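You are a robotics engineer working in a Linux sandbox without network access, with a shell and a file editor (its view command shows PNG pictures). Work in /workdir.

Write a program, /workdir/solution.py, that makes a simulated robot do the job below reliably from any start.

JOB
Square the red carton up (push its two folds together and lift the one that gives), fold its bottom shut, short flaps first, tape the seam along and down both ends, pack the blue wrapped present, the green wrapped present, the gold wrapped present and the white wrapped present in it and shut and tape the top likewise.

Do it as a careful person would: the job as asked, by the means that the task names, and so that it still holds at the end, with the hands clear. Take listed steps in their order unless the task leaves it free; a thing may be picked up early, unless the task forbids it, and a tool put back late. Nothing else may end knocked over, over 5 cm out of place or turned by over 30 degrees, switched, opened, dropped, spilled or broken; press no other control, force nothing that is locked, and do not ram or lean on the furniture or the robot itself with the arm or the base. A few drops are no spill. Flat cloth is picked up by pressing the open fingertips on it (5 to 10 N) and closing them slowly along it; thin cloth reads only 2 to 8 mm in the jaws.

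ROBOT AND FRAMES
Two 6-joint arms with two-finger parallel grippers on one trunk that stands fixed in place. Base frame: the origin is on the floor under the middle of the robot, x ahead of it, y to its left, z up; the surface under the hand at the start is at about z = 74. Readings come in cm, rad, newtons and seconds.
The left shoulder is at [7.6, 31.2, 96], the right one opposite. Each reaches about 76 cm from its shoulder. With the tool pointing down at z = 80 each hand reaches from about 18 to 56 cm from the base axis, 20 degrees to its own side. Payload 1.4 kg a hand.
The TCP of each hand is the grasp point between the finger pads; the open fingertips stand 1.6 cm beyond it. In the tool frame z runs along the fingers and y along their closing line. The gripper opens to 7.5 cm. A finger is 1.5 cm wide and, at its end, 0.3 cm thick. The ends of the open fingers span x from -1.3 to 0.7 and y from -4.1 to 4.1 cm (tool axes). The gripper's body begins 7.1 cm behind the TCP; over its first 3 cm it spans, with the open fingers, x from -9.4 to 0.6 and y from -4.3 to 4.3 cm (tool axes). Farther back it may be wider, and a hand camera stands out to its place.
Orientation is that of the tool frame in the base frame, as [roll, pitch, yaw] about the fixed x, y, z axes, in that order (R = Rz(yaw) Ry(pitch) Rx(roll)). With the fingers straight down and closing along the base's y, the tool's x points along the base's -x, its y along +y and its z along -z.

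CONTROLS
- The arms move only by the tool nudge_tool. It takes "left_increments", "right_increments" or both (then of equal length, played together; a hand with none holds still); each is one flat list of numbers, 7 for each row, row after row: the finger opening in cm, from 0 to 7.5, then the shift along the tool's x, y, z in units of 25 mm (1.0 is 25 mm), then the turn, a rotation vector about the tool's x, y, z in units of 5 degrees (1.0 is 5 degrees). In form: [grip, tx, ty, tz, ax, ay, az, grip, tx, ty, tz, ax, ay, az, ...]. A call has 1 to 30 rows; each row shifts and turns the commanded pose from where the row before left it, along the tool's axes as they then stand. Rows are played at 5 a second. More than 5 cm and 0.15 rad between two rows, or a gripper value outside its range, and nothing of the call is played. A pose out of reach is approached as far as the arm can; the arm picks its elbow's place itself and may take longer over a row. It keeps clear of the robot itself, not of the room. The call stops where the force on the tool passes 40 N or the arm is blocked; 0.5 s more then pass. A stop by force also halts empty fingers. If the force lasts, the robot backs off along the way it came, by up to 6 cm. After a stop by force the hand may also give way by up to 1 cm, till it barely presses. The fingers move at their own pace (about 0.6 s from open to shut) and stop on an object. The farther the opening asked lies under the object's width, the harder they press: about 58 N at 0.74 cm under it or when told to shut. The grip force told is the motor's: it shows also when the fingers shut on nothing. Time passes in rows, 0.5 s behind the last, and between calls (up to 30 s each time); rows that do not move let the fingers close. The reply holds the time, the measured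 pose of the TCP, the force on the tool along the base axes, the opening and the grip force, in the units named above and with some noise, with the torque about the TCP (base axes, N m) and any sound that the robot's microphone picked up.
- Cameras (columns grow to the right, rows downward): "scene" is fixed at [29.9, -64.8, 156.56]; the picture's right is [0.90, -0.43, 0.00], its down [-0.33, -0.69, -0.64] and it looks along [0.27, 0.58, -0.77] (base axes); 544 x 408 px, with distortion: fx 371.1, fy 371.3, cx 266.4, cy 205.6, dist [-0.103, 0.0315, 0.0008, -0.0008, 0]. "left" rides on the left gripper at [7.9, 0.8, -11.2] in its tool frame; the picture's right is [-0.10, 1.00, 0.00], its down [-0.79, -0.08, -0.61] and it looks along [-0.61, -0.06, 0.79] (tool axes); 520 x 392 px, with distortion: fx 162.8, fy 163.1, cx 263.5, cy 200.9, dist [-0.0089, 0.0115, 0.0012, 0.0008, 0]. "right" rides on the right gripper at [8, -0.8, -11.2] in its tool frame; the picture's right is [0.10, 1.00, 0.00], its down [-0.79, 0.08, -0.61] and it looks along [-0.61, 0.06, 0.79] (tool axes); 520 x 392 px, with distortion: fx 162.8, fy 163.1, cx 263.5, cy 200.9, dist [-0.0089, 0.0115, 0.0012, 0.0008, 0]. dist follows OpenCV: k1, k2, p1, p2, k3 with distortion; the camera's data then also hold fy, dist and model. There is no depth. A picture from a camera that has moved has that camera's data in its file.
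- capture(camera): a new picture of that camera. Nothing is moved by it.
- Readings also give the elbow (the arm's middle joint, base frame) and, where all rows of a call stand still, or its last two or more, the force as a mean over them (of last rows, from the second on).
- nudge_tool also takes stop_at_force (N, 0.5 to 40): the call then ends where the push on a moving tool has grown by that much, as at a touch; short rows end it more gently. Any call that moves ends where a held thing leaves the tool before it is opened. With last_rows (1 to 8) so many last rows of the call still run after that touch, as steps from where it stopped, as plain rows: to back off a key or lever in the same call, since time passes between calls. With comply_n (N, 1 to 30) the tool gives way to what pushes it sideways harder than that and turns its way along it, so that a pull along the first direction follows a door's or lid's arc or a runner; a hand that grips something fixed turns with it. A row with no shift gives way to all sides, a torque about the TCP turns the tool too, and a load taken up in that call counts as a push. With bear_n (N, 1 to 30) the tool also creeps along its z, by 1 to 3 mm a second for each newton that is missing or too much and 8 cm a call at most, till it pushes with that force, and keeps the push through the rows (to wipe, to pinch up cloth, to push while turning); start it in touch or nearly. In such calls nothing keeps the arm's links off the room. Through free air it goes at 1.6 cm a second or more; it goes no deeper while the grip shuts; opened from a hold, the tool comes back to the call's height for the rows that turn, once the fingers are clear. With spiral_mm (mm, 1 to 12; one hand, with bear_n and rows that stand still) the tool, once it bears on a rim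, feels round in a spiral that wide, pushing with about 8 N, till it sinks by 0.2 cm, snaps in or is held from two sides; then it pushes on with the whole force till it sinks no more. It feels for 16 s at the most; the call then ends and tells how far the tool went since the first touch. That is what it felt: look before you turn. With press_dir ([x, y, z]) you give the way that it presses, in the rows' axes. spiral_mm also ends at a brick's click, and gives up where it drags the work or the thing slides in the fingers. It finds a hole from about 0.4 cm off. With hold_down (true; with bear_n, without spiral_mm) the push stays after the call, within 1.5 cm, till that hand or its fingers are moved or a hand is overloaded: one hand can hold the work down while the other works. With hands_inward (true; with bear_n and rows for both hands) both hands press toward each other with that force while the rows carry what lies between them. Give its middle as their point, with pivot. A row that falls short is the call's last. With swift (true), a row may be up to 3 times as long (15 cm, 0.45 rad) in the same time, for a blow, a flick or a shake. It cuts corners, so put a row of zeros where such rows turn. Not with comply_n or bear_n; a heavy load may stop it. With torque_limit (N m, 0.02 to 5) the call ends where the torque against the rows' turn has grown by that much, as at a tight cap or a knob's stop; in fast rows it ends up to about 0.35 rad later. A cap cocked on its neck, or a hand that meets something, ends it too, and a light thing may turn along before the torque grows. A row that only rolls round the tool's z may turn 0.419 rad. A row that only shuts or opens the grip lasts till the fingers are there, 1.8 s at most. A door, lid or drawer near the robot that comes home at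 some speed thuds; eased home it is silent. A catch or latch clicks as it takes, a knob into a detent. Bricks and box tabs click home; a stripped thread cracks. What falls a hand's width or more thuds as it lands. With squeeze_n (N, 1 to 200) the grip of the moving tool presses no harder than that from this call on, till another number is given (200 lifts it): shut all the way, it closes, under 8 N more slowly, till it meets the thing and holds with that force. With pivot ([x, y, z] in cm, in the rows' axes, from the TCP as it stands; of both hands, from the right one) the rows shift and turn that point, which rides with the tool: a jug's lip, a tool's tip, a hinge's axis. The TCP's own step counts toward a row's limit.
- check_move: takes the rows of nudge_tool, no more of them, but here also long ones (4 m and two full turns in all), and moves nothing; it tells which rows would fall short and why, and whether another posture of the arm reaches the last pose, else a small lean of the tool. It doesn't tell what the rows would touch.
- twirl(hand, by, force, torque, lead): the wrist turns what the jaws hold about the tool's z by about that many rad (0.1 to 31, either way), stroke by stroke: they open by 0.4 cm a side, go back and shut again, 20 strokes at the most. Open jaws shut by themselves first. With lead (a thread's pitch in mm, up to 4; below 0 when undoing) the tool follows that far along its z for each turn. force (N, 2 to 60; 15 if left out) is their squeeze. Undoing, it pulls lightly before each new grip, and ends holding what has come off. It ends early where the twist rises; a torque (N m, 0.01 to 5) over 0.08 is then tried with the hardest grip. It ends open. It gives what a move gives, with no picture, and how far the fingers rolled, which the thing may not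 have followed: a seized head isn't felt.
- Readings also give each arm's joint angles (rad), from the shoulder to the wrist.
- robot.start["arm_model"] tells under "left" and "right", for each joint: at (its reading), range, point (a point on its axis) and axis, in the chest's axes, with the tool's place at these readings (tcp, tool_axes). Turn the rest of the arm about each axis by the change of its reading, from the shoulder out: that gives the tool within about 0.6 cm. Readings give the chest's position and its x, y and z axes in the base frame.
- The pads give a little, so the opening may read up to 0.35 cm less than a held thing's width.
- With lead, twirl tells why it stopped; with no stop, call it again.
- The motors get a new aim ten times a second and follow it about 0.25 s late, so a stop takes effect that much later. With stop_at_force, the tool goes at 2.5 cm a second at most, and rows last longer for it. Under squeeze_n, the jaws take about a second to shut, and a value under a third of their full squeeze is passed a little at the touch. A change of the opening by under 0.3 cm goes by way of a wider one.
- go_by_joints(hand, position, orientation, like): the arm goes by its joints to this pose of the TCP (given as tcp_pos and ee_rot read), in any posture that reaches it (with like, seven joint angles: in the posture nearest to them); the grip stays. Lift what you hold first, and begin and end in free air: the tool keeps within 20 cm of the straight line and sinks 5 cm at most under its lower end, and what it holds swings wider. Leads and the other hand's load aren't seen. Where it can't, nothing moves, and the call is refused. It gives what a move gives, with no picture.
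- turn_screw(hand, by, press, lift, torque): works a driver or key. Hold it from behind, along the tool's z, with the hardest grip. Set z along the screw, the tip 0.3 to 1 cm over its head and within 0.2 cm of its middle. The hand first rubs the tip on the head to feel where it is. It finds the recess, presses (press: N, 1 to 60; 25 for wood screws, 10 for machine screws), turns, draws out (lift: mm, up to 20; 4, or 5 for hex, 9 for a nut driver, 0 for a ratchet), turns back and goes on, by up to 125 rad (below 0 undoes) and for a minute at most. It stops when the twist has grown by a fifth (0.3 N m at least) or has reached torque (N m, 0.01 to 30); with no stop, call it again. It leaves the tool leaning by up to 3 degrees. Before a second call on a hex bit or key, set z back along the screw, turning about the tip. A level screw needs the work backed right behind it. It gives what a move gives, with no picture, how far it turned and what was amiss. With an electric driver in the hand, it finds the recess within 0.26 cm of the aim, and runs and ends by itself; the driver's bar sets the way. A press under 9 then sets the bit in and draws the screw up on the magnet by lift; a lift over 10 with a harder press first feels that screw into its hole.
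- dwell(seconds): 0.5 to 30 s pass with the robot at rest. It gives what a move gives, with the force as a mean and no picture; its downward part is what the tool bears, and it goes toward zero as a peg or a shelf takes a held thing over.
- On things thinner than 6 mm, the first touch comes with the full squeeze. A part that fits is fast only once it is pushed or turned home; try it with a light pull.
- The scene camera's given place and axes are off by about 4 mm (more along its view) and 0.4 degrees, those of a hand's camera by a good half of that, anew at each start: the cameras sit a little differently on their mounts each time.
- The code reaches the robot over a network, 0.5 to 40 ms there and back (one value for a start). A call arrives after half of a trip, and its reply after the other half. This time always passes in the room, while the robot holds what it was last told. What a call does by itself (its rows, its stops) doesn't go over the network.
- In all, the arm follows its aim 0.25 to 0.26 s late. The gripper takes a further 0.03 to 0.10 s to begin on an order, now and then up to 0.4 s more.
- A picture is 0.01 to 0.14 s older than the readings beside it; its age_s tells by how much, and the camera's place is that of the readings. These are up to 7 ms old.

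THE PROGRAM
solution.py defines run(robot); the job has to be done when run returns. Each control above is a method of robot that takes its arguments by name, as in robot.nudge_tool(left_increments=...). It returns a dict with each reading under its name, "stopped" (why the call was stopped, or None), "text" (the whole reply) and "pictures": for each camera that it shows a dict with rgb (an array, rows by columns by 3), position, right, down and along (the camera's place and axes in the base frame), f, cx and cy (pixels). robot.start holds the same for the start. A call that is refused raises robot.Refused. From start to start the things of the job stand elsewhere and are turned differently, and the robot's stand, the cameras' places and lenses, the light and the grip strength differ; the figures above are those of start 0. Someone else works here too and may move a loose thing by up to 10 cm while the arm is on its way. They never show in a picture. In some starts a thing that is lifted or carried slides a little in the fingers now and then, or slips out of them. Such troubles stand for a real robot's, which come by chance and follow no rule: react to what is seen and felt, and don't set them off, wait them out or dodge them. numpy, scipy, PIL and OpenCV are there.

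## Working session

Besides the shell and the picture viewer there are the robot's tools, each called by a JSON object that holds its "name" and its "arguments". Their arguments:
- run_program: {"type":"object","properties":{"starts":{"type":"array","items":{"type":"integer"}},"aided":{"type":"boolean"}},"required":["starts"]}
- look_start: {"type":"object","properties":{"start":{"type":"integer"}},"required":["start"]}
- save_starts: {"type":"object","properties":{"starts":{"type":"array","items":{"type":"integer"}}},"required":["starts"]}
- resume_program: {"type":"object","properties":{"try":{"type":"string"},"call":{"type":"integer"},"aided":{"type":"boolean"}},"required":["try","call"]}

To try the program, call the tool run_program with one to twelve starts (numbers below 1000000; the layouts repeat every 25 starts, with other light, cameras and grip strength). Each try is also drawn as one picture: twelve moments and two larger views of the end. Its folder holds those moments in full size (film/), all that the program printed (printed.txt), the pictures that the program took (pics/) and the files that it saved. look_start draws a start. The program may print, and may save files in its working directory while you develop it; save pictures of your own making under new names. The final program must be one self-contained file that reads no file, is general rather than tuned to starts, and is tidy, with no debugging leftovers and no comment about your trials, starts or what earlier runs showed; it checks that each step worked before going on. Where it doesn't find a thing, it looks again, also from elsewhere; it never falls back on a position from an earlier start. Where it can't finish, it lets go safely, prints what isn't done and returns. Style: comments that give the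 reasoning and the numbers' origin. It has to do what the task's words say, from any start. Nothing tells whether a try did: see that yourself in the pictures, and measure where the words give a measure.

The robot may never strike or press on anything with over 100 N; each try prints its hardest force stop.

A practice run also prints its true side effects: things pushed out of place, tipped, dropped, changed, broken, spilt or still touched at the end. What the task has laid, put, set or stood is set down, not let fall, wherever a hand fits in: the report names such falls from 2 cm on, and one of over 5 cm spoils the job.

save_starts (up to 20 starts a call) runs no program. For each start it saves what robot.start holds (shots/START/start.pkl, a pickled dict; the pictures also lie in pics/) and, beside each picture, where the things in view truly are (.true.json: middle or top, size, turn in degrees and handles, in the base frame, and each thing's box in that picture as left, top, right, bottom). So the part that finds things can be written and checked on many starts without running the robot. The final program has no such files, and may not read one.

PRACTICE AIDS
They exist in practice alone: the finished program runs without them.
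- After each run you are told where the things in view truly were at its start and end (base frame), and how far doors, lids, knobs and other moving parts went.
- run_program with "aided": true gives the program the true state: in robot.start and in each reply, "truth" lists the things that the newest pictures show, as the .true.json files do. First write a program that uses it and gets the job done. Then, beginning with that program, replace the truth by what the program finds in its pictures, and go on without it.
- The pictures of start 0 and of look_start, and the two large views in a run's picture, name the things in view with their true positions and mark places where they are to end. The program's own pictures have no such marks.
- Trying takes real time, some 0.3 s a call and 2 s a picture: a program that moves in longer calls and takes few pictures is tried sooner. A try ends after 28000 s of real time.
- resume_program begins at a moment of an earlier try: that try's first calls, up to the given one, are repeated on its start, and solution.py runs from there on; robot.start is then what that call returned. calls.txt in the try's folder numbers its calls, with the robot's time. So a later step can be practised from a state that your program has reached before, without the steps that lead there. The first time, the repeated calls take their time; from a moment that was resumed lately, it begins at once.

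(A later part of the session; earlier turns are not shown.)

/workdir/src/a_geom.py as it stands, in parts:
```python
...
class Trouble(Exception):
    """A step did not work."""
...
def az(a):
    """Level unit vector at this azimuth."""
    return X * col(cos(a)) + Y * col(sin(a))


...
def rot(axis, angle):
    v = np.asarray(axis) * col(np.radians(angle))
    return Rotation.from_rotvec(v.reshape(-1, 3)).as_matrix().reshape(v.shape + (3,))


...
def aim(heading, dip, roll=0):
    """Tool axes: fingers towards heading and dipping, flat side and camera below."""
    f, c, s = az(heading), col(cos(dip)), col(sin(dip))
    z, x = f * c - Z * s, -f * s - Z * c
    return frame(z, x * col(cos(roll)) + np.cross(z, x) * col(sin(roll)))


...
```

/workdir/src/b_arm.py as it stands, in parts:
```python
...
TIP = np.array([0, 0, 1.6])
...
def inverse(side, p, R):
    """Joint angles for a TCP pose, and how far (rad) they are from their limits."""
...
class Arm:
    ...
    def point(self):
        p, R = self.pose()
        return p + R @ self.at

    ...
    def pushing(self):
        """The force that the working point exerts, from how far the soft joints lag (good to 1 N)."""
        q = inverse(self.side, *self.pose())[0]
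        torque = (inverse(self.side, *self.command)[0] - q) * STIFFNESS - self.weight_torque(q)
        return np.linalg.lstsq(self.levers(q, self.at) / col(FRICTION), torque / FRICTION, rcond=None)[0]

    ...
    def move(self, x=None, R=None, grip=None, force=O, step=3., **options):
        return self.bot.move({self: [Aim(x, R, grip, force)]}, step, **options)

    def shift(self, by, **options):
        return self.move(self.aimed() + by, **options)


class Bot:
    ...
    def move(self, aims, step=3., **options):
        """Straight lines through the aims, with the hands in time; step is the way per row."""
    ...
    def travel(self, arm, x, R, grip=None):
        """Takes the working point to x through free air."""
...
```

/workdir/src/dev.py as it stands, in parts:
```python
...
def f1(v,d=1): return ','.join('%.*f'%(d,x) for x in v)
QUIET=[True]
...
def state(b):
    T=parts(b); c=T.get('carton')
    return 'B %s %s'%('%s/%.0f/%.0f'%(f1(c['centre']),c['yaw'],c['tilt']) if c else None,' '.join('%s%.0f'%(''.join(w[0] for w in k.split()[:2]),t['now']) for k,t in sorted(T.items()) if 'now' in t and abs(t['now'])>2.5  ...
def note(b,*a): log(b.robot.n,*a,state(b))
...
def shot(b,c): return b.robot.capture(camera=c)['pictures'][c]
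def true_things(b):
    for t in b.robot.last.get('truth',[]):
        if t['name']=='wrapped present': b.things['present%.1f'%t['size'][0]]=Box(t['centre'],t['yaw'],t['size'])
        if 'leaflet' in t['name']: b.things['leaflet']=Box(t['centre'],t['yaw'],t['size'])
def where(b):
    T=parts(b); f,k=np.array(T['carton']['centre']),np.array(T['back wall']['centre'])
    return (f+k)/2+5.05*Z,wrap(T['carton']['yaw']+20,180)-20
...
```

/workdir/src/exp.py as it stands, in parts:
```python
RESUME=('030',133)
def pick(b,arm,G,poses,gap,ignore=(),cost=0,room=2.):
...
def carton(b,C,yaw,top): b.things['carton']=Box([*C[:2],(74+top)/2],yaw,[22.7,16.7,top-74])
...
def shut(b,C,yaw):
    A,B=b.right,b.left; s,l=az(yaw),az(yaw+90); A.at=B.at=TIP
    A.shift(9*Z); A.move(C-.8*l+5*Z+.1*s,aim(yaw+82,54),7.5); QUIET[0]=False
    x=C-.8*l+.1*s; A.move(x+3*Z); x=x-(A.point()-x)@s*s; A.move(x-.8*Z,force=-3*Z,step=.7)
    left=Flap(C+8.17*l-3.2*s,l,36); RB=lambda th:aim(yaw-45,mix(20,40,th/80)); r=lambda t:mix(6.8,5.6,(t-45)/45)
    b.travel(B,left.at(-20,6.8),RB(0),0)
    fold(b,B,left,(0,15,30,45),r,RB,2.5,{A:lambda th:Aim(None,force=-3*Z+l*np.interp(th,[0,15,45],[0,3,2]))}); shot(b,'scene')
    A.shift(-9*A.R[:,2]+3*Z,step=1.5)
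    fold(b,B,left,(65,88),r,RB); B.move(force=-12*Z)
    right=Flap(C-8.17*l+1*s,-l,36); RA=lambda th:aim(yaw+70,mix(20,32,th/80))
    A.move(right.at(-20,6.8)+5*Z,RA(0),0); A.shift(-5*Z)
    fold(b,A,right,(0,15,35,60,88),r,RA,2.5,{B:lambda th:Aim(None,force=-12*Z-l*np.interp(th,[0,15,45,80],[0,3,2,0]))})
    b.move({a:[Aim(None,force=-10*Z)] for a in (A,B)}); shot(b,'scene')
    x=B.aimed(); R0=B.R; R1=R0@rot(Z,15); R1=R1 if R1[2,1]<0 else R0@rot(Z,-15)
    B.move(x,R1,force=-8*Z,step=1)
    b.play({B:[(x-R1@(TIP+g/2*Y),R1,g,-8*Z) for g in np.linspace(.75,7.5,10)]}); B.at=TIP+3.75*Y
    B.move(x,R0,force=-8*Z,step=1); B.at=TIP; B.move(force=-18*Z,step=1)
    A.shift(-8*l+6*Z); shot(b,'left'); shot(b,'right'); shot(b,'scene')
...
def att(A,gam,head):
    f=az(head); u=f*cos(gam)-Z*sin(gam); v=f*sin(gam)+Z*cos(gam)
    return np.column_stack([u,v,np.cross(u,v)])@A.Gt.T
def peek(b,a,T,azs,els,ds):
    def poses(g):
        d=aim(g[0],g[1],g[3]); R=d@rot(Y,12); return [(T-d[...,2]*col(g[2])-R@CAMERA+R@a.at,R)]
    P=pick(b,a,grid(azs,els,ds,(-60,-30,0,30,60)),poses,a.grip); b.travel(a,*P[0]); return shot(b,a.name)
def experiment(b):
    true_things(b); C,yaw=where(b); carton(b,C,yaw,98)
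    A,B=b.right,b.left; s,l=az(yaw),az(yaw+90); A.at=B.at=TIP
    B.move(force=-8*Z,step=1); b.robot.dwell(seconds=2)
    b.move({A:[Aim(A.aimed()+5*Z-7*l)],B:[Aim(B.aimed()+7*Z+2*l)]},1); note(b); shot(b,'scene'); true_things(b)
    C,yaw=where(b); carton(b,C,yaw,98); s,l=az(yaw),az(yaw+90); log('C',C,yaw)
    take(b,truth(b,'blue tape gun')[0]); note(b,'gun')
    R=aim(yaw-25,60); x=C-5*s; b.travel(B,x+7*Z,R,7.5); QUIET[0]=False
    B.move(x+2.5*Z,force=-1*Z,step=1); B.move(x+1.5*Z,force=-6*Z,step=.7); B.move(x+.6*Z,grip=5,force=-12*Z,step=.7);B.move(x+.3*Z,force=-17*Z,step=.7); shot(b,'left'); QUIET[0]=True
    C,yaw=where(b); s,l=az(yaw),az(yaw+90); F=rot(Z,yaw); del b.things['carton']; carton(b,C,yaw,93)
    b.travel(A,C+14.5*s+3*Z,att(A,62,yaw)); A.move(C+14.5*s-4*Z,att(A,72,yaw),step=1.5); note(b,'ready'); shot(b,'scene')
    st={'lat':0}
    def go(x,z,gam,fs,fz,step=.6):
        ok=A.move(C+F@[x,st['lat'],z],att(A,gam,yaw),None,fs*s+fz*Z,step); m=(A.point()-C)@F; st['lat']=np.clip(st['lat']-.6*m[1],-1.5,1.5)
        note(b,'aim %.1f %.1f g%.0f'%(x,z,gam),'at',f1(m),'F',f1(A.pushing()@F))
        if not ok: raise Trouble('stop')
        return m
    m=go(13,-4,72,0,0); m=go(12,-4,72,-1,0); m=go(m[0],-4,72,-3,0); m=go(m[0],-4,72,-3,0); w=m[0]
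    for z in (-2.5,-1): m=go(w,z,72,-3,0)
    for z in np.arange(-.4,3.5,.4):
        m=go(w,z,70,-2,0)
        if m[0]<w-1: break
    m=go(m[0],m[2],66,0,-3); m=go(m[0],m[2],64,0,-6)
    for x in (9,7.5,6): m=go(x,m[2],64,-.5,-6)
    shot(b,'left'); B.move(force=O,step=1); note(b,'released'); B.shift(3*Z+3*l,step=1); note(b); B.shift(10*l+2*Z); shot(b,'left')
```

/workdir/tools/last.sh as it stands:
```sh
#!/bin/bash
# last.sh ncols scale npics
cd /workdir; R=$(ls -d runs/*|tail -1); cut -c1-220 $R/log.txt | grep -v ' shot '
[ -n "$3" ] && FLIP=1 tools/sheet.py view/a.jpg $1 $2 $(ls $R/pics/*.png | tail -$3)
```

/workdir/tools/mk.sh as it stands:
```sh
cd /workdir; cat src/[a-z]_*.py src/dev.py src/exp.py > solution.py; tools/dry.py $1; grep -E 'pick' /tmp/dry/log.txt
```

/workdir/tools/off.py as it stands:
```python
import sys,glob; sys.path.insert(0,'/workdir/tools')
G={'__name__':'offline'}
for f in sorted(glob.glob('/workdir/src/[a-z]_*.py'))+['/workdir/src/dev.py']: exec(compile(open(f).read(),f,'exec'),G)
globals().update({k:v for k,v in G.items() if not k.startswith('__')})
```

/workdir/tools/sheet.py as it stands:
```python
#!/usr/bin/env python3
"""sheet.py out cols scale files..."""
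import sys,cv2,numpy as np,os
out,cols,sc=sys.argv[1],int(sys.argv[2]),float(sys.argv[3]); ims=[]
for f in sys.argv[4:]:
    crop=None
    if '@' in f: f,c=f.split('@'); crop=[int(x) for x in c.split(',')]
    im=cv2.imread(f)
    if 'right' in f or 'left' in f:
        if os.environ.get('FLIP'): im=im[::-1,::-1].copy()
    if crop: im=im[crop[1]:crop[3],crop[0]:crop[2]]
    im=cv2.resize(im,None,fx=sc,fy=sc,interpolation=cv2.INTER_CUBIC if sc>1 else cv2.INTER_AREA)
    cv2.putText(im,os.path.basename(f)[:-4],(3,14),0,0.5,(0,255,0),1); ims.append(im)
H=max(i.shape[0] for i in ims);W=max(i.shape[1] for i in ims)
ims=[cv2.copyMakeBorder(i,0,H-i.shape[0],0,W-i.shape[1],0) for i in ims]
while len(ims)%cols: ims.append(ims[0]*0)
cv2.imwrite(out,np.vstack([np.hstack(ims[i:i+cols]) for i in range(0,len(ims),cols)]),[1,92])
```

{"name": "resume_program", "arguments": {"try": "030_start21", "call": 133, "aided": true}}

```text
start 21: the program ran to its end; ended at 266 s after 9 calls; force stops 0; side effects: gift gun is still touched; picture: runs/034_start21/film.png
truly, at the start (base frame, cm): red carton middle [41.6, -10.3, 74.2], turned -83.0 degrees; wrapped present middle [34.5, 11.7, 75.9], turned 43.0 degrees; red carton inside top [37.2, -10.9, 82.3], turned -83.0 degrees; wrapped present middle [40.6, 25.3, 76.0], turned 15.0 degrees; wrapped present middle [54.5, 6.0, 75.7], turned -2.0 degrees; wrapped present middle [54.7, 18.6, 76.0], turned 50.0 degrees; red carton left bottom flap middle [32.5, -8.4, 74.8], turned to 0.0 degrees (shut 90.0, open 0.0); red carton front bottom flap middle [32.5, -11.5, 74.2], turned to 0.0 degrees (shut 90.0, open 0.0); red carton left wall middle [41.2, -7.3, 74.8], turned to 2.0 degrees (shut 90.0, open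 0.0); red carton back bottom flap middle [34.5, -27.3, 75.1], turned to 0.0 degrees (shut 90.0, open 0.0); red carton back wall middle [43.6, -26.2, 75.1], turned to 178.0 degrees (shut 90.0, open 0.0); red carton left top flap middle [49.9, -6.3, 74.8], turned to 0.0 degrees (shut 90.0, open 0.0); red carton front top flap middle [50.6, -9.2, 74.2], turned to 0.0 degrees (shut 90.0, open 0.0); red carton back top flap middle [52.6, -25.1, 75.1], turned to 0.0 degrees (shut 90.0, open 0.0)
truly, at the end (base frame, cm): red carton middle [48.8, -11.1, 87.1], turned 173.0 degrees; wrapped present middle [34.8, 13.7, 75.9], turned 39.0 degrees; wrapped present middle [40.6, 25.3, 76.0], turned 15.0 degrees; wrapped present middle [55.2, 9.7, 75.7], turned -16.0 degrees; blue tape gun middle [54.8, -54.8, 86.4], turned -3.0 degrees; red carton right bottom flap middle [40.5, -18.4, 91.9], turned to 88.2 degrees (shut 90.0, open 0.0); red carton front bottom flap middle [48.4, -14.1, 94.9], turned to 48.1 degrees (shut 90.0, open 0.0); red carton back bottom flap middle [46.8, -24.0, 94.7], turned to 53.1 degrees (shut 90.0, open 0.0); red carton right wall middle [36.5, -17.8, 87.1], turned to 88.8 degrees (shut 90.0, open 0.0); red carton left bottom flap middle [54.7, -20.0, 92.0], turned to 88.0 degrees (shut 90.0, open 0.0); red carton back wall middle [46.4, -27.3, 87.1], turned to 91.2 degrees (shut 90.0, open 0.0); red carton right top flap middle [36.5, -17.8, 78.4], turned to -0.0 degrees (shut 90.0, open 0.0); red carton left wall middle [58.7, -20.6, 87.1], turned to 88.8 degrees (shut 90.0, open 0.0); red carton front top flap middle [48.8, -11.1, 78.0], turned to 0.6 degrees (shut 90.0, open 0.0); red carton back top flap middle [46.5, -27.2, 78.0], turned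 to 1.5 degrees (shut 90.0, open 0.0); red carton left top flap middle [58.6, -20.5, 78.4], turned to 1.1 degrees (shut 90.0, open 0.0)
truly, parts that move: red carton left bottom flap turns from 90 (shut) to 0 (open) degrees: 0 at the start, 0 to 90 on the way, 88 at the end; red carton front bottom flap turns from 90 (shut) to 0 (open) degrees: 0 at the start, 0 to 86.7 on the way, 48.1 at the end; red carton left wall turns from 90 (shut) to 0 (open) degrees: 2 at the start, 2 to 88.8 on the way, 88.8 at the end; red carton back bottom flap turns from 90 (shut) to 0 (open) degrees: 0 at the start, 0 to 90.3 on the way, 53.1 at the end; red carton back wall turns from 90 (shut) to 0 (open) degrees: 178 at the start, 91.2 to 178 on the way, 91.2 at the end; red carton left top flap turns from 90 (shut) to 0 (open) degrees: 0 at the start, 0 to 1.1 on the way, 1.1 at the end; red carton front top flap turns from 90 (shut) to 0 (open) degrees: 0 at the start, -0.8 to 0.6 on the way, 0.6 at the end; red carton back top flap turns from 90 (shut) to 0 (open) degrees: 0 at the start, 0 to 3 on the way, 1.5 at the end
```

```bash
cd /workdir; tools/last.sh 3 1 5
```

```text
136 B 48.8,-11.1,87.1/173/90 bb53 fb48 lb88 rb88
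C [ 47.6  -19.2   92.15] -7.0
141 gun B 48.8,-11.1,87.1/173/90 bb53 fb48 lb88 rb88
TROUBLE the left hand cannot reach [ 43. -19.  99.]
```

View /workdir/view/a.jpg

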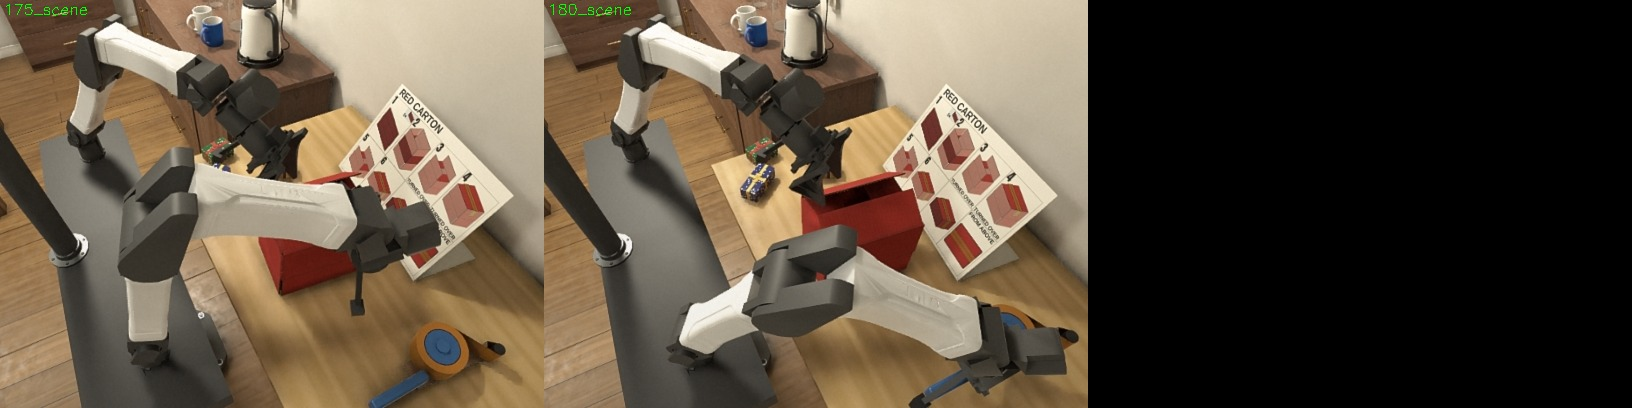

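```bash
cd /workdir; cat > /tmp/r.py <<'E'
import sys; sys.path.insert(0,'/workdir/tools')
from off import *
for z in (85,93,97):
  print('z',z)
  for d in (45,48,51,54,57,60,63,66):
    out=[]
    for dh in (0,15,30):
        x=np.array([6,30,z])+d*az(-50); dips=np.arange(0,95.)
        R=aim(-50+dh,dips); q,m=inverse(1,x-R@TIP,R); ok=dips[m>.08]; out.append('%s'%((ok.min(),ok.max()) if len(ok) else None,))
    print(' d',d,[o.replace('np.float64','') for o in out])
E
python3 /tmp/r.py; cat tools/lay.py; python3 tools/lay.py | head -40
```

```text
z 85
 d 45 ['((10.0), (92.0))', '((9.0), (92.0))', '((6.0), (93.0))']
 d 48 ['((8.0), (85.0))', '((7.0), (86.0))', '((4.0), (86.0))']
 d 51 ['((6.0), (79.0))', '((5.0), (79.0))', '((2.0), (79.0))']
 d 54 ['((3.0), (72.0))', '((2.0), (72.0))', '((0.0), (71.0))']
 d 57 ['((0.0), (66.0))', '((0.0), (65.0))', '((0.0), (64.0))']
 d 60 ['((0.0), (60.0))', '((0.0), (59.0))', '((0.0), (56.0))']
 d 63 ['((0.0), (53.0))', '((0.0), (52.0))', '((0.0), (49.0))']
 d 66 ['((0.0), (46.0))', '((0.0), (45.0))', '((0.0), (41.0))']
z 93
 d 45 ['((0.0), (83.0))', '((0.0), (83.0))', '((0.0), (83.0))']
 d 48 ['((0.0), (78.0))', '((0.0), (78.0))', '((0.0), (78.0))']
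 d 51 ['((0.0), (72.0))', '((0.0), (72.0))', '((0.0), (71.0))']
 d 54 ['((0.0), (66.0))', '((0.0), (65.0))', '((0.0), (64.0))']
 d 57 ['((0.0), (60.0))', '((0.0), (59.0))', '((0.0), (57.0))']
 d 60 ['((0.0), (54.0))', '((0.0), (53.0))', '((0.0), (50.0))']
 d 63 ['((0.0), (48.0))', '((0.0), (46.0))', '((0.0), (43.0))']
 d 66 ['((0.0), (41.0))', '((0.0), (40.0))', '((0.0), (35.0))']
z 97
 d 45 ['((0.0), (78.0))', '((0.0), (78.0))', '((0.0), (77.0))']
 d 48 ['((0.0), (73.0))', '((0.0), (73.0))', '((0.0), (72.0))']
 d 51 ['((0.0), (67.0))', '((0.0), (67.0))', '((0.0), (65.0))']
 d 54 ['((0.0), (61.0))', '((0.0), (61.0))', '((0.0), (59.0))']
 d 57 ['((0.0), (56.0))', '((0.0), (55.0))', '((0.0), (52.0))']
 d 60 ['((0.0), (50.0))', '((0.0), (49.0))', '((0.0), (45.0))']
 d 63 ['((0.0), (44.0))', '((0.0), (43.0))', '((0.0), (39.0))']
 d 66 ['((0.0), (38.0))', '((0.0), (36.0))', '((0.0), (31.0))']
import sys; sys.path.insert(0,'/workdir/tools')
from cam import *; import glob
S=3.2; x0,x1,y0,y1=10,90,-72,38; ims=[]
def px(p): return (int((y1-p[1])*S),int((x1-p[0])*S))
def rect(im,c,yaw,a0,a1,b0,b1,col):
    e=np.array([np.cos(np.radians(yaw)),np.sin(np.radians(yaw))]); t=np.array([-e[1],e[0]]); c=np.array(c[:2])
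    cv2.polylines(im,[np.array([px(c+a*e+b*t) for a,b in((a0,b0),(a1,b0),(a1,b1),(a0,b1))])],True,col,1)
for s in range(25):
    c=load('shots/%d/pics/000_scene'%s); im=ortho(c,74,x0,x1,y0,y1,S,0); T={}
    for f in glob.glob('shots/%d/pics/*.true.json'%s):
        for t in json.load(open(f))['things']: T[t['name']+str(t.get('size'))]=t
    for t in T.values():
        if t['name']=='red carton': rect(im,t['centre'],t['yaw'],-11,27,-13.2,13.2,(255,255,255))
        elif t['name']=='wrapped present': a,b=t['size'][:2]; rect(im,t['centre'],t['yaw'],-a/2,a/2,-b/2,b/2,(0,255,0))
        elif 'gun' in t['name']: rect(im,t['handles'][0],t['yaw'],-6,25,-4.5,8,(255,255,0))
        elif 'leaflet' in t['name']: a,b=t['size'][:2]; rect(im,t['centre'],t['yaw'],-a/2,a/2,-b/2,b/2,(255,0,255))
    cv2.circle(im,px((45,-20)),3,(0,255,255),-1); cv2.circle(im,px((42,0)),3,(255,0,0),-1)
    cv2.putText(im,str(s),(3,16),0,.6,(0,255,255),2); ims.append(im)
cv2.imwrite('view/a.jpg',np.vstack([np.hstack(ims[i:i+5]) for i in range(0,25,5)]),[1,92])
```

```bash
cd /workdir; python3 - <<'E'
s=open('src/exp.py').read()
s=s.replace("RESUME=('030',133)","RESUME=('034',141)")
i=s.index("    B.move(force=-8*Z,step=1); b.robot.dwell"); j=s.index("    C,yaw=where(b); s,l=az(yaw),az(yaw+90); F=")
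s=s[:i]+'''    x=C-6*s; b.travel(B,x+7*Z,aim(yaw-30,46),7.5); QUIET[0]=False
    B.move(x+3.5*Z,aim(yaw-30,50),force=-1*Z,step=1); B.move(x+2*Z,force=-6*Z,step=.7); B.move(x+.6*Z,aim(yaw-30,53),grip=5,force=-12*Z,step=.7);B.move(x+.3*Z,force=-16*Z,step=.7); shot(b,'left'); QUIET[0]=True
'''+s[j:]
s=s.replace("A.at=B.at=TIP\n    x=C-6","B.at=TIP\n    x=C-6")
open('src/exp.py','w').write(s)
E
sh tools/mk.sh
```

```text
  line 499 m=go(w,z,70,-2,0)
  line 492 ok=A.move(C+F@[x,st['lat'],z],att(A,gam,yaw),None,fs*s+fz*Z,step); m=(A.point()-C)@F; st['lat']=np.clip(st['lat']-.6*m[1],-1.5,1.5)
 Trouble('the right hand cannot reach [ 56. -20. 114.]')
```

```bash
cd /workdir; sed -i 's/m=go(w,z,72,-3,0)/m=go(w,z,63-2*z,-3,0)/; s/m=go(w,z,70,-2,0)/m=go(w,z,62,-2,0)/; s/m\[2\],66,0,-3/m[2],60,0,-3/; s/m\[2\],64,/m[2],60,/g' src/exp.py; sh tools/mk.sh
```

```text
dry ok sim 37 cpu 1.8
```

{"name": "resume_program", "arguments": {"try": "034_start21", "call": 141, "aided": true}}

```text
start 21: the program ran to its end; ended at 302 s after 31 calls; force stops 0; side effects: gift gun is still touched; picture: runs/035_start21/film.png
truly, at the start (base frame, cm): red carton middle [41.6, -10.3, 74.2], turned -83.0 degrees; wrapped present middle [34.5, 11.7, 75.9], turned 43.0 degrees; red carton inside top [37.2, -10.9, 82.3], turned -83.0 degrees; wrapped present middle [40.6, 25.3, 76.0], turned 15.0 degrees; wrapped present middle [54.5, 6.0, 75.7], turned -2.0 degrees; wrapped present middle [54.7, 18.6, 76.0], turned 50.0 degrees; red carton left bottom flap middle [32.5, -8.4, 74.8], turned to 0.0 degrees (shut 90.0, open 0.0); red carton front bottom flap middle [32.5, -11.5, 74.2], turned to 0.0 degrees (shut 90.0, open 0.0); red carton left wall middle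 [41.2, -7.3, 74.8], turned to 2.0 degrees (shut 90.0, open 0.0); red carton back bottom flap middle [34.5, -27.3, 75.1], turned to 0.0 degrees (shut 90.0, open 0.0); red carton back wall middle [43.6, -26.2, 75.1], turned to 178.0 degrees (shut 90.0, open 0.0); red carton left top flap middle [49.9, -6.3, 74.8], turned to 0.0 degrees (shut 90.0, open 0.0); red carton front top flap middle [50.6, -9.2, 74.2], turned to 0.0 degrees (shut 90.0, open 0.0); red carton back top flap middle [52.6, -25.1, 75.1], turned to 0.0 degrees (shut 90.0, open 0.0)
truly, at the end (base frame, cm): red carton middle [48.5, -11.1, 87.1], turned 172.0 degrees; wrapped present middle [34.8, 13.7, 75.9], turned 39.0 degrees; red carton inside top [47.4, -19.2, 91.6], turned 172.0 degrees; wrapped present middle [40.6, 25.3, 76.0], turned 15.0 degrees; wrapped present middle [55.2, 9.7, 75.7], turned -16.0 degrees; wrapped present middle [54.7, 18.6, 76.0], turned 50.0 degrees; blue tape gun middle [50.5, -19.7, 108.3], turned -3.0 degrees; red carton front bottom flap middle [48.0, -15.1, 92.2], turned to 90.2 degrees (shut 90.0, open 0.0); red carton right bottom flap middle [40.4, -18.2, 91.8], turned to 90.0 degrees (shut 90.0, open 0.0); red carton right wall middle [36.4, -17.7, 87.1], turned to 90.3 degrees (shut 90.0, open 0.0); red carton back bottom flap middle [47.0, -23.3, 92.2], turned to 90.3 degrees (shut 90.0, open 0.0); red carton front top flap middle [48.5, -11.2, 78.0], turned to 1.7 degrees (shut 90.0, open 0.0); red carton right top flap middle [36.4, -17.7, 78.4], turned to -0.0 degrees (shut 90.0, open 0.0); red carton back wall middle [46.4, -27.3, 87.1], turned to 89.7 degrees (shut 90.0, open 0.0); red carton back top flap middle [46.4, -27.2, 78.0], turned to 1.2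 degrees (shut 90.0, open 0.0); carton leaflet middle [78.5, -18.0, 87.3], turned -98.0 degrees
truly, parts that move: red carton left bottom flap turns from 90 (shut) to 0 (open) degrees: 0 at the start, 0 to 90 on the way, 90 at the end; red carton front bottom flap turns from 90 (shut) to 0 (open) degrees: 0 at the start, 0 to 90.3 on the way, 90.2 at the end; red carton left wall turns from 90 (shut) to 0 (open) degrees: 2 at the start, 2 to 2 on the way, 2 at the end; red carton back bottom flap turns from 90 (shut) to 0 (open) degrees: 0 at the start, 0 to 90.3 on the way, 90.3 at the end; red carton back wall turns from 90 (shut) to 0 (open) degrees: 178 at the start, 89.7 to 178 on the way, 89.7 at the end; red carton left top flap turns from 90 (shut) to 0 (open) degrees: 0 at the start, 0 to 0 on the way, 0 at the end; red carton front top flap turns from 90 (shut) to 0 (open) degrees: 0 at the start, -0.8 to 2.5 on the way, 1.7 at the end; red carton back top flap turns from 90 (shut) to 0 (open) degrees: 0 at the start, -0.2 to 3 on the way, 1.2 at the end
```

```bash
cd /workdir; tools/last.sh 2 1.3 4
```

```text
143 l 41.5,-18.6,96.4 e -0.1,-0.2,0.7 F 0,-0,-2 g7.5 B 48.8,-11.1,87.1/173/90 bb54 fb57 lb88 rb88
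144 l 41.4,-19.0,94.2 e -0.2,-0.6,0.1 F -0,1,-6 g7.5 B 48.8,-10.8,87.1/173/90 bb69 fb76 lb89 rb89
145 l 41.3,-18.5,92.5 e -0.3,-0.0,-0.3 F 0,0,-12 g5.0 B 48.6,-11.0,87.1/172/90 bb90 fb89 lb90 rb90
146 l 41.1,-18.5,92.3 e -0.5,-0.1,-0.1 F 0,0,-16 g5.0 B 48.6,-11.0,87.1/172/90 bb90 fb90 lb90 rb90
149 ready B 48.6,-11.0,87.1/172/90 bb90 fb90 lb90 rb90
151 aim 13.0 -4.0 g72 at 12.8,0.2,-4.3 F -0.1,-0.6,0.7 B 48.6,-11.0,87.1/172/90 bb90 fb90 rb90
152 aim 12.0 -4.0 g72 at 12.8,0.1,-4.0 F -2.4,-0.9,0.9 B 48.6,-11.1,87.1/172/90 bb90 fb90 rb90
153 aim 12.8 -4.0 g72 at 12.6,0.2,-3.8 F -3.1,-0.1,-0.1 B 48.6,-11.1,87.1/172/90 bb90 fb90 rb90
154 aim 12.6 -4.0 g72 at 12.5,0.1,-4.0 F -3.2,-0.5,0.5 B 48.6,-11.1,87.1/172/90 bb90 fb90 rb90
155 aim 12.5 -2.5 g68 at 12.6,-0.0,-2.8 F -3.8,-0.9,1.2 B 48.5,-11.1,87.2/172/90 bb90 fb90 rb90
   !! 156 ['heard: rip']
156 aim 12.5 -1.0 g65 at 12.6,-0.1,-1.2 F -3.7,-0.8,1.0 B 48.5,-11.1,87.2/172/90 bb90 fb90 rb90
157 aim 12.5 -0.4 g62 at 12.7,-0.1,-0.8 F -3.2,-1.0,1.5 B 48.5,-11.1,87.2/172/90 bb90 fb90 rb90
158 aim 12.5 0.0 g62 at 12.7,-0.1,-0.7 F -3.5,-1.4,1.8 B 48.5,-11.1,87.2/172/90 bb90 fb90 rb90
159 aim 12.5 0.4 g62 at 12.5,-0.0,0.2 F -2.8,-0.8,0.7 B 48.5,-11.1,87.1/172/90 bb90 fb90 rb90
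160 aim 12.5 0.8 g62 at 12.0,0.1,0.6 F -2.1,-0.5,0.3 B 48.5,-11.1,87.1/172/90 bb90 fb90 rb90
161 aim 12.5 1.2 g62 at 11.5,0.1,1.0 F -1.5,-0.0,-0.1 B 48.5,-11.1,87.1/172/90 bb90 fb90 rb90
162 aim 12.5 1.6 g62 at 10.4,0.2,1.2 F -0.2,0.4,-0.4 B 48.5,-11.1,87.1/172/90 bb90 fb90 rb90
163 aim 10.4 1.2 g60 at 10.2,-0.1,1.1 F -0.5,-0.6,-2.6 B 48.5,-11.1,87.1/172/90 bb90 fb90 rb90
   !! 164 ['heard: rip']
164 aim 10.2 1.1 g60 at 10.0,-0.2,0.9 F -0.2,-0.3,-5.6 B 48.5,-11.1,87.1/172/90 bb90 fb90 rb90
   !! 165 ['heard: rip']
165 aim 9.0 0.9 g60 at 8.9,0.1,1.0 F -0.8,-0.4,-5.7 B 48.5,-11.1,87.1/172/90 bb90 fb90 rb90
   !! 166 ['heard: rip']
166 aim 7.5 1.0 g60 at 7.4,0.0,1.0 F -0.6,-0.3,-5.7 B 48.5,-11.1,87.1/172/90 bb90 fb90 rb90
167 aim 6.0 1.0 g60 at 6.0,-0.1,1.0 F -0.9,-0.4,-5.5 B 48.5,-11.1,87.1/172/90 bb90 fb90 rb90
169 released B 48.5,-11.1,87.1/172/90 bb90 fb90 rb90
170 B 48.5,-11.1,87.1/172/90 bb90 fb90 rb90
```

View /workdir/view/a.jpg

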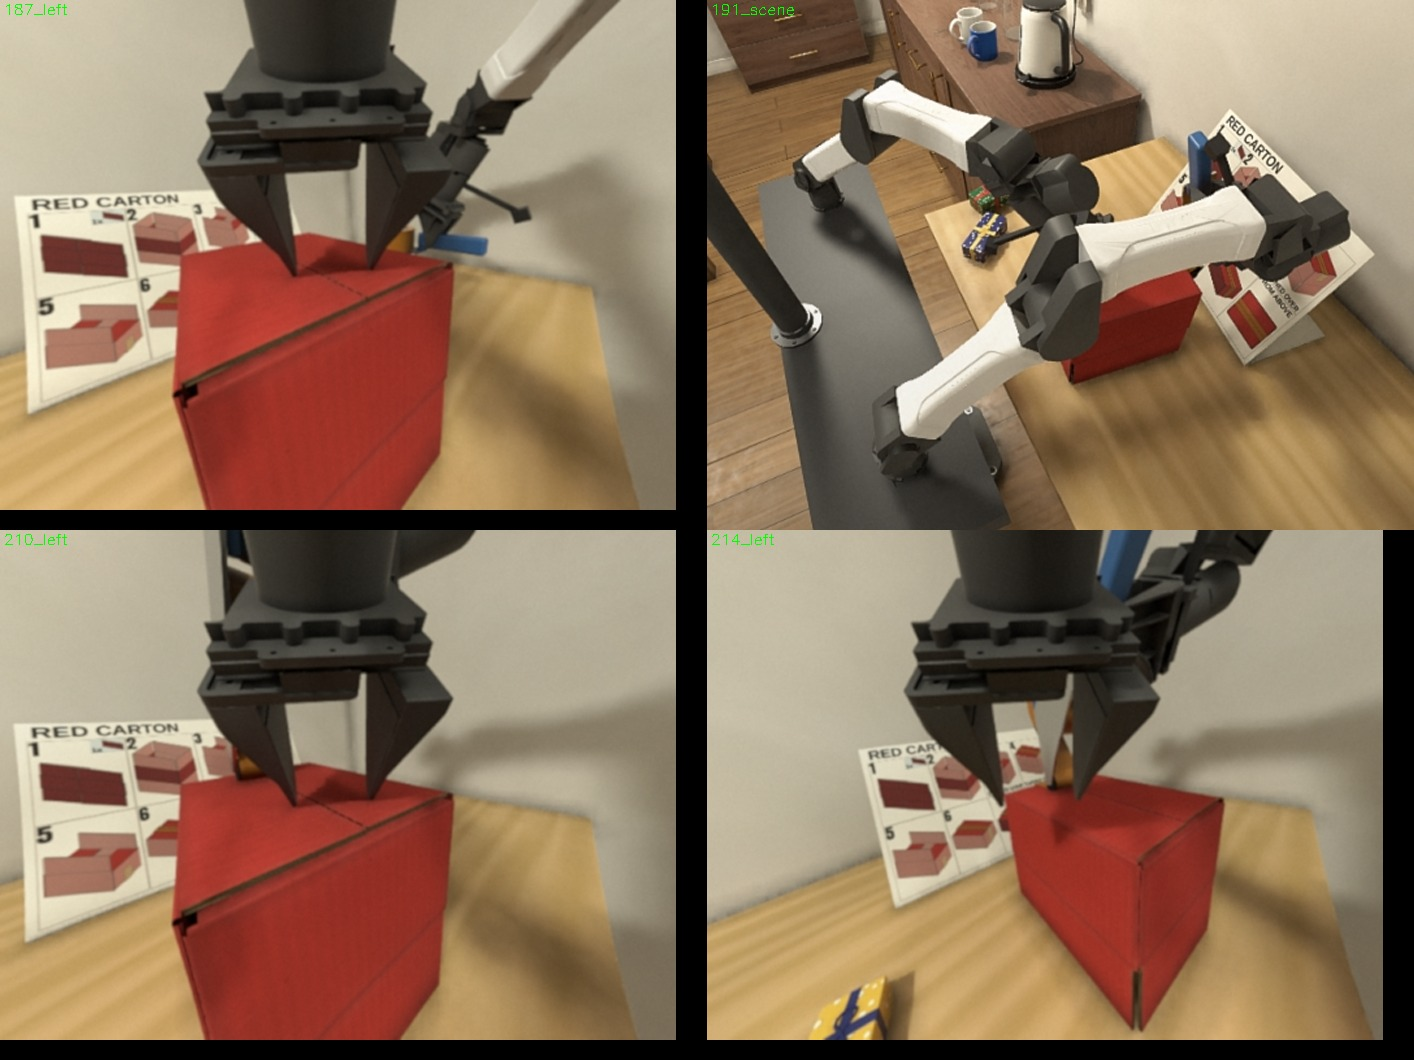

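```bash
cd /workdir; python3 - <<'E'
s=open('src/exp.py').read()
s=s.replace("RESUME=('034',141)","RESUME=('035',171)")
i=s.index('def experiment(b):')
s=s[:i]+'''def experiment(b):
    true_things(b); C,yaw=where(b); carton(b,C,yaw,93)
    A,B=b.right,b.left; s,l=az(yaw),az(yaw+90); B.at=TIP; F=rot(Z,yaw)
    st={'lat':0}
    def go(x,z,gam,fs,fz,step=.6):
        ok=A.move(C+F@[x,st['lat'],z],att(A,gam,yaw),None,fs*s+fz*Z,step); m=(A.point()-C)@F; st['lat']=np.clip(st['lat']-.6*m[1],-1.5,1.5)
        note(b,'aim %.1f %.1f g%.0f'%(x,z,gam),'at',f1(m),'F',f1(A.pushing()@F))
        if not ok: raise Trouble('stop')
        return m
    m=(A.point()-C)@F
    for x in (3,0,-3,-6,-9): m=go(x,m[2],np.interp(x,[-9,6],[45,60]),-.7,-6,1)
    x=C+5.5*l+1*s; b.travel(B,x+3*Z,aim(yaw-70,50),0); B.move(x+.3*Z,force=-1*Z,step=1); B.move(force=-13*Z,step=1); shot(b,'left')
    h=m[2]
    for x in np.arange(-10,-15,-.5):
        m=go(x,h,42,0,-2.5)
        if m[2]<h-1.2: break
    m=go(m[0],m[2],42,2,0); m=go(m[0],m[2],42,3,0)
    for z in (-2,-3.3,-4.5): m=go(m[0],z,42,3,-.7)
    shot(b,'left')
    for g in (46,50,54,58,62,66):
        m=go(m[0],-4.5,g,3,0)
        if 'snap' in b.state['text']: break
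    go(m[0]-3,-4.5,g,0,0); go(m[0]-4,5,50,0,0); B.move(force=O,step=1); B.shift(5*Z+10*l); note(b)
    A.shift(-25*l)
    peek(b,B,C-11*s,range(-60,-5,5),(20,30,40),(18,20,24)); peek(b,B,C+8*s,range(-130,-90,5),(20,30,40),(18,20,24)); shot(b,'scene')
'''
open('src/exp.py','w').write(s)
E
sh tools/mk.sh
```

```text
  line 494 x=C+5.5*l+1*s; b.travel(B,x+3*Z,aim(yaw-70,50),0); B.move(x+.3*Z,force=-1*Z,step=1); B.move(force=-13*Z,step=1); shot(b,'left')
  line 333 raise Trouble('the %s hand cannot reach %s' % (arm.name, np.round(x)))
 Trouble('the left hand cannot reach [ 49. -14.  95.]')
```

```bash
cd /workdir; sed -i 's/aim(yaw-70,50)/aim(yaw-50,44)/; s/B.move(force=-13\*Z/B.move(force=-11*Z/' src/exp.py; sh tools/mk.sh
```

```text
  line 506 A.shift(-25*l)
 Trouble('the right hand cannot reach [ 19. -18. 114.]')
```

```bash
cd /workdir; sed -i 's/A.shift(-25\*l)/b.travel(A,np.array([55,-45,90]),att(A,50,-30))/' src/exp.py; sh tools/mk.sh
```

```text
dry ok sim 51 cpu 2.0
pick left 0.30 [-60.  20.  18. -60.]
pick left 0.30 [-105.   20.   18.   60.]
```

{"name": "resume_program", "arguments": {"try": "035_start21", "call": 171, "aided": true}}

```text
start 21: the program ran to its end; ended at 348 s after 30 calls; force stops 0; side effects: gift gun is still touched; picture: runs/036_start21/film.png
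truly, at the start (base frame, cm): red carton middle [41.6, -10.3, 74.2], turned -83.0 degrees; wrapped present middle [34.5, 11.7, 75.9], turned 43.0 degrees; red carton inside top [37.2, -10.9, 82.3], turned -83.0 degrees; wrapped present middle [40.6, 25.3, 76.0], turned 15.0 degrees; wrapped present middle [54.5, 6.0, 75.7], turned -2.0 degrees; wrapped present middle [54.7, 18.6, 76.0], turned 50.0 degrees; red carton left bottom flap middle [32.5, -8.4, 74.8], turned to 0.0 degrees (shut 90.0, open 0.0); red carton front bottom flap middle [32.5, -11.5, 74.2], turned to 0.0 degrees (shut 90.0, open 0.0); red carton left wall middle [41.2, -7.3, 74.8], turned to 2.0 degrees (shut 90.0, open 0.0); red carton back bottom flap middle [34.5, -27.3, 75.1], turned to 0.0 degrees (shut 90.0, open 0.0); red carton back wall middle [43.6, -26.2, 75.1], turned to 178.0 degrees (shut 90.0, open 0.0); red carton left top flap middle [49.9, -6.3, 74.8], turned to 0.0 degrees (shut 90.0, open 0.0); red carton front top flap middle [50.6, -9.2, 74.2], turned to 0.0 degrees (shut 90.0, open 0.0); red carton back top flap middle [52.6, -25.1, 75.1], turned to 0.0 degrees (shut 90.0, open 0.0)
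truly, at the end (base frame, cm): red carton middle [48.6, -11.1, 87.1], turned 172.0 degrees; wrapped present middle [34.8, 13.7, 75.9], turned 39.0 degrees; red carton inside top [47.4, -19.2, 91.6], turned 172.0 degrees; wrapped present middle [40.6, 25.3, 76.0], turned 15.0 degrees; wrapped present middle [55.2, 9.7, 75.7], turned -16.0 degrees; wrapped present middle [54.7, 18.6, 76.0], turned 50.0 degrees; red carton front bottom flap middle [48.0, -15.1, 92.2], turned to 90.2 degrees (shut 90.0, open 0.0); red carton left bottom flap middle [54.5, -20.2, 91.8], turned to 89.9 degrees (shut 90.0, open 0.0); blue tape gun middle [49.8, -42.0, 104.0], turned -26.0 degrees; red carton back bottom flap middle [47.0, -23.3, 92.2], turned to 90.1 degrees (shut 90.0, open 0.0); red carton right bottom flap middle [40.4, -18.2, 91.8], turned to 89.9 degrees (shut 90.0, open 0.0); red carton left wall middle [58.6, -20.7, 87.1], turned to 90.3 degrees (shut 90.0, open 0.0); red carton back wall middle [46.4, -27.3, 87.1], turned to 89.7 degrees (shut 90.0, open 0.0); red carton right wall middle [36.4, -17.7, 87.1], turned to 90.3 degrees (shut 90.0, open 0.0); red carton front top flap middle [48.5, -11.2, 78.0], turned to 1.8 degrees (shut 90.0, open 0.0); red carton back top flap middle [46.4, -27.2, 78.0], turned to 1.0 degrees (shut 90.0, open 0.0)
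truly, parts that move: red carton left bottom flap turns from 90 (shut) to 0 (open) degrees: 0 at the start, 0 to 90 on the way, 89.9 at the end; red carton front bottom flap turns from 90 (shut) to 0 (open) degrees: 0 at the start, 0 to 90.3 on the way, 90.2 at the end; red carton left wall turns from 90 (shut) to 0 (open) degrees: 2 at the start, 2 to 90.3 on the way, 90.3 at the end; red carton back bottom flap turns from 90 (shut) to 0 (open) degrees: 0 at the start, 0 to 90.3 on the way, 90.1 at the end; red carton back wall turns from 90 (shut) to 0 (open) degrees: 178 at the start, 89.7 to 178 on the way, 89.7 at the end; red carton left top flap turns from 90 (shut) to 0 (open) degrees: 0 at the start, 0 to 1.1 on the way, 1 at the end; red carton front top flap turns from 90 (shut) to 0 (open) degrees: 0 at the start, 0 to 2.5 on the way, 1.8 at the end; red carton back top flap turns from 90 (shut) to 0 (open) degrees: 0 at the start, -0.2 to 1.5 on the way, 1 at the end
```

```bash
cd /workdir; tools/last.sh 3 1.1 5
```

```text
   !! 172 ['heard: rip']
172 aim 3.0 1.0 g57 at 2.6,0.3,1.0 F -0.4,-0.0,-6.2 B 48.5,-11.1,87.1/172/90 bb90 fb90 lb90 lw90 rb90
   !! 173 ['heard: rip']
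173 aim 0.0 1.0 g54 at -0.5,0.1,0.9 F -0.1,0.2,-6.4 B 48.5,-11.1,87.1/172/90 bb90 fb90 lb90 lw90 rb90
   !! 174 ['heard: rip']
174 aim -3.0 0.9 g51 at -3.6,0.2,1.0 F -0.1,0.3,-6.7 B 48.5,-11.1,87.1/172/90 bb90 fb90 lb90 lw90 rb90
   !! 175 ['heard: rip']
175 aim -6.0 1.0 g48 at -6.5,0.1,0.9 F -0.4,0.0,-6.3 B 48.5,-11.1,87.1/172/90 bb90 fb90 lb90 lw90 rb90
   !! 176 ['heard: rip']
176 aim -9.0 0.9 g45 at -9.3,-0.2,1.0 F -0.5,-0.2,-6.2 B 48.5,-11.1,87.1/172/90 bb90 fb90 lb90 lw90 rb90
181 aim -10.0 1.0 g42 at -10.2,-0.1,1.1 F 0.8,0.7,-3.4 B 48.5,-11.1,87.1/172/90 bb90 fb90 lb90 lw90 rb90
182 aim -10.5 1.0 g42 at -11.5,-0.0,0.4 F 2.4,1.7,-4.0 B 48.5,-11.1,87.1/172/90 bb90 fb90 lb90 lw90 rb90
183 aim -11.0 1.0 g42 at -12.7,-0.5,-1.1 F 0.6,0.2,-0.7 B 48.5,-11.1,87.1/172/90 bb90 fb90 lb90 lw90 rb90
184 aim -12.7 -1.1 g42 at -12.1,-0.2,-0.7 F 2.4,1.5,-1.0 B 48.5,-11.1,87.1/172/90 bb90 fb90 lb90 lw90 rb90
185 aim -12.1 -0.7 g42 at -12.0,0.2,-0.7 F 2.9,0.9,-0.4 B 48.5,-11.1,87.1/172/90 bb90 fb90 lb90 lw90 rb90
186 aim -12.0 -2.0 g42 at -12.0,-0.1,-2.1 F 3.7,1.6,-1.5 B 48.5,-11.1,87.1/172/90 bb90 fb90 lb90 lw90 rb90
187 aim -12.0 -3.3 g42 at -12.0,-0.2,-3.5 F 4.3,1.9,-1.9 B 48.5,-11.1,87.1/172/90 bb90 fb90 lb90 lw90 rb90
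188 aim -12.0 -4.5 g42 at -12.0,-0.1,-4.6 F 4.1,1.6,-1.7 B 48.6,-11.1,87.1/172/90 bb90 fb90 lb90 lw90 rb90
190 aim -12.0 -4.5 g46 at -12.0,0.1,-4.8 F 2.1,-0.3,0.7 B 48.6,-11.1,87.1/172/90 bb90 fb90 lb90 lw90 rb90
   !! 191 ['heard: snap']
191 aim -12.0 -4.5 g50 at -12.0,0.1,-4.7 F 2.6,-0.0,0.4 B 48.6,-11.1,87.1/172/90 bb90 fb90 lb90 lw90 rb90
192 aim -15.0 -4.5 g50 at -15.1,0.1,-4.6 F 0.5,0.6,-0.6 B 48.6,-11.1,87.1/172/90 bb90 fb90 lb90 lw90 rb90
193 aim -16.0 5.0 g50 at -16.3,0.1,4.6 F -0.8,-1.1,1.2 B 48.6,-11.1,87.1/172/90 bb90 fb90 lb90 lw90 rb90
195 B 48.6,-11.1,87.1/172/90 bb90 fb90 lb90 lw90 rb90
pick left 0.30 [-60.  20.  18. -60.]
pick left 0.30 [-105.   20.   18.   60.]
```

View /workdir/view/a.jpg

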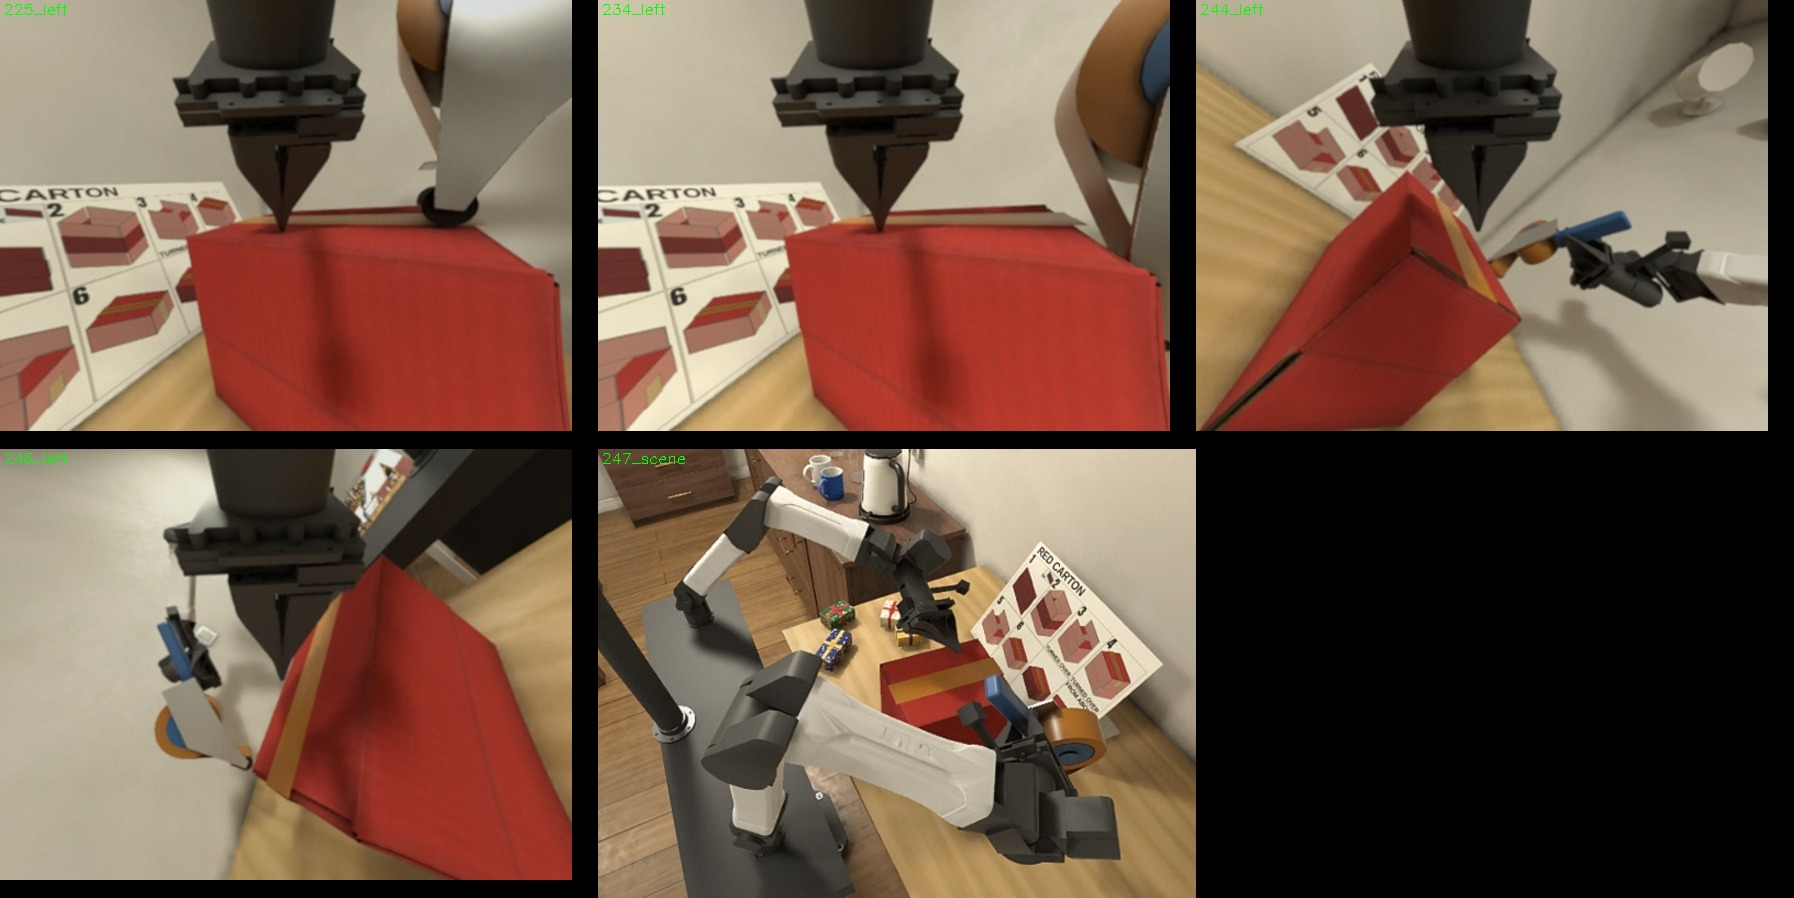

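```bash
cd /workdir; R=runs/036_start21/pics; FLIP=1 tools/sheet.py view/a.jpg 2 4 $R/244_left.png@120,130,330,300 $R/246_left.png@110,200,320,370 $R/225_left.png@310,60,520,230 $R/234_left.png@310,90,520,260
```

```text
(no output)
```

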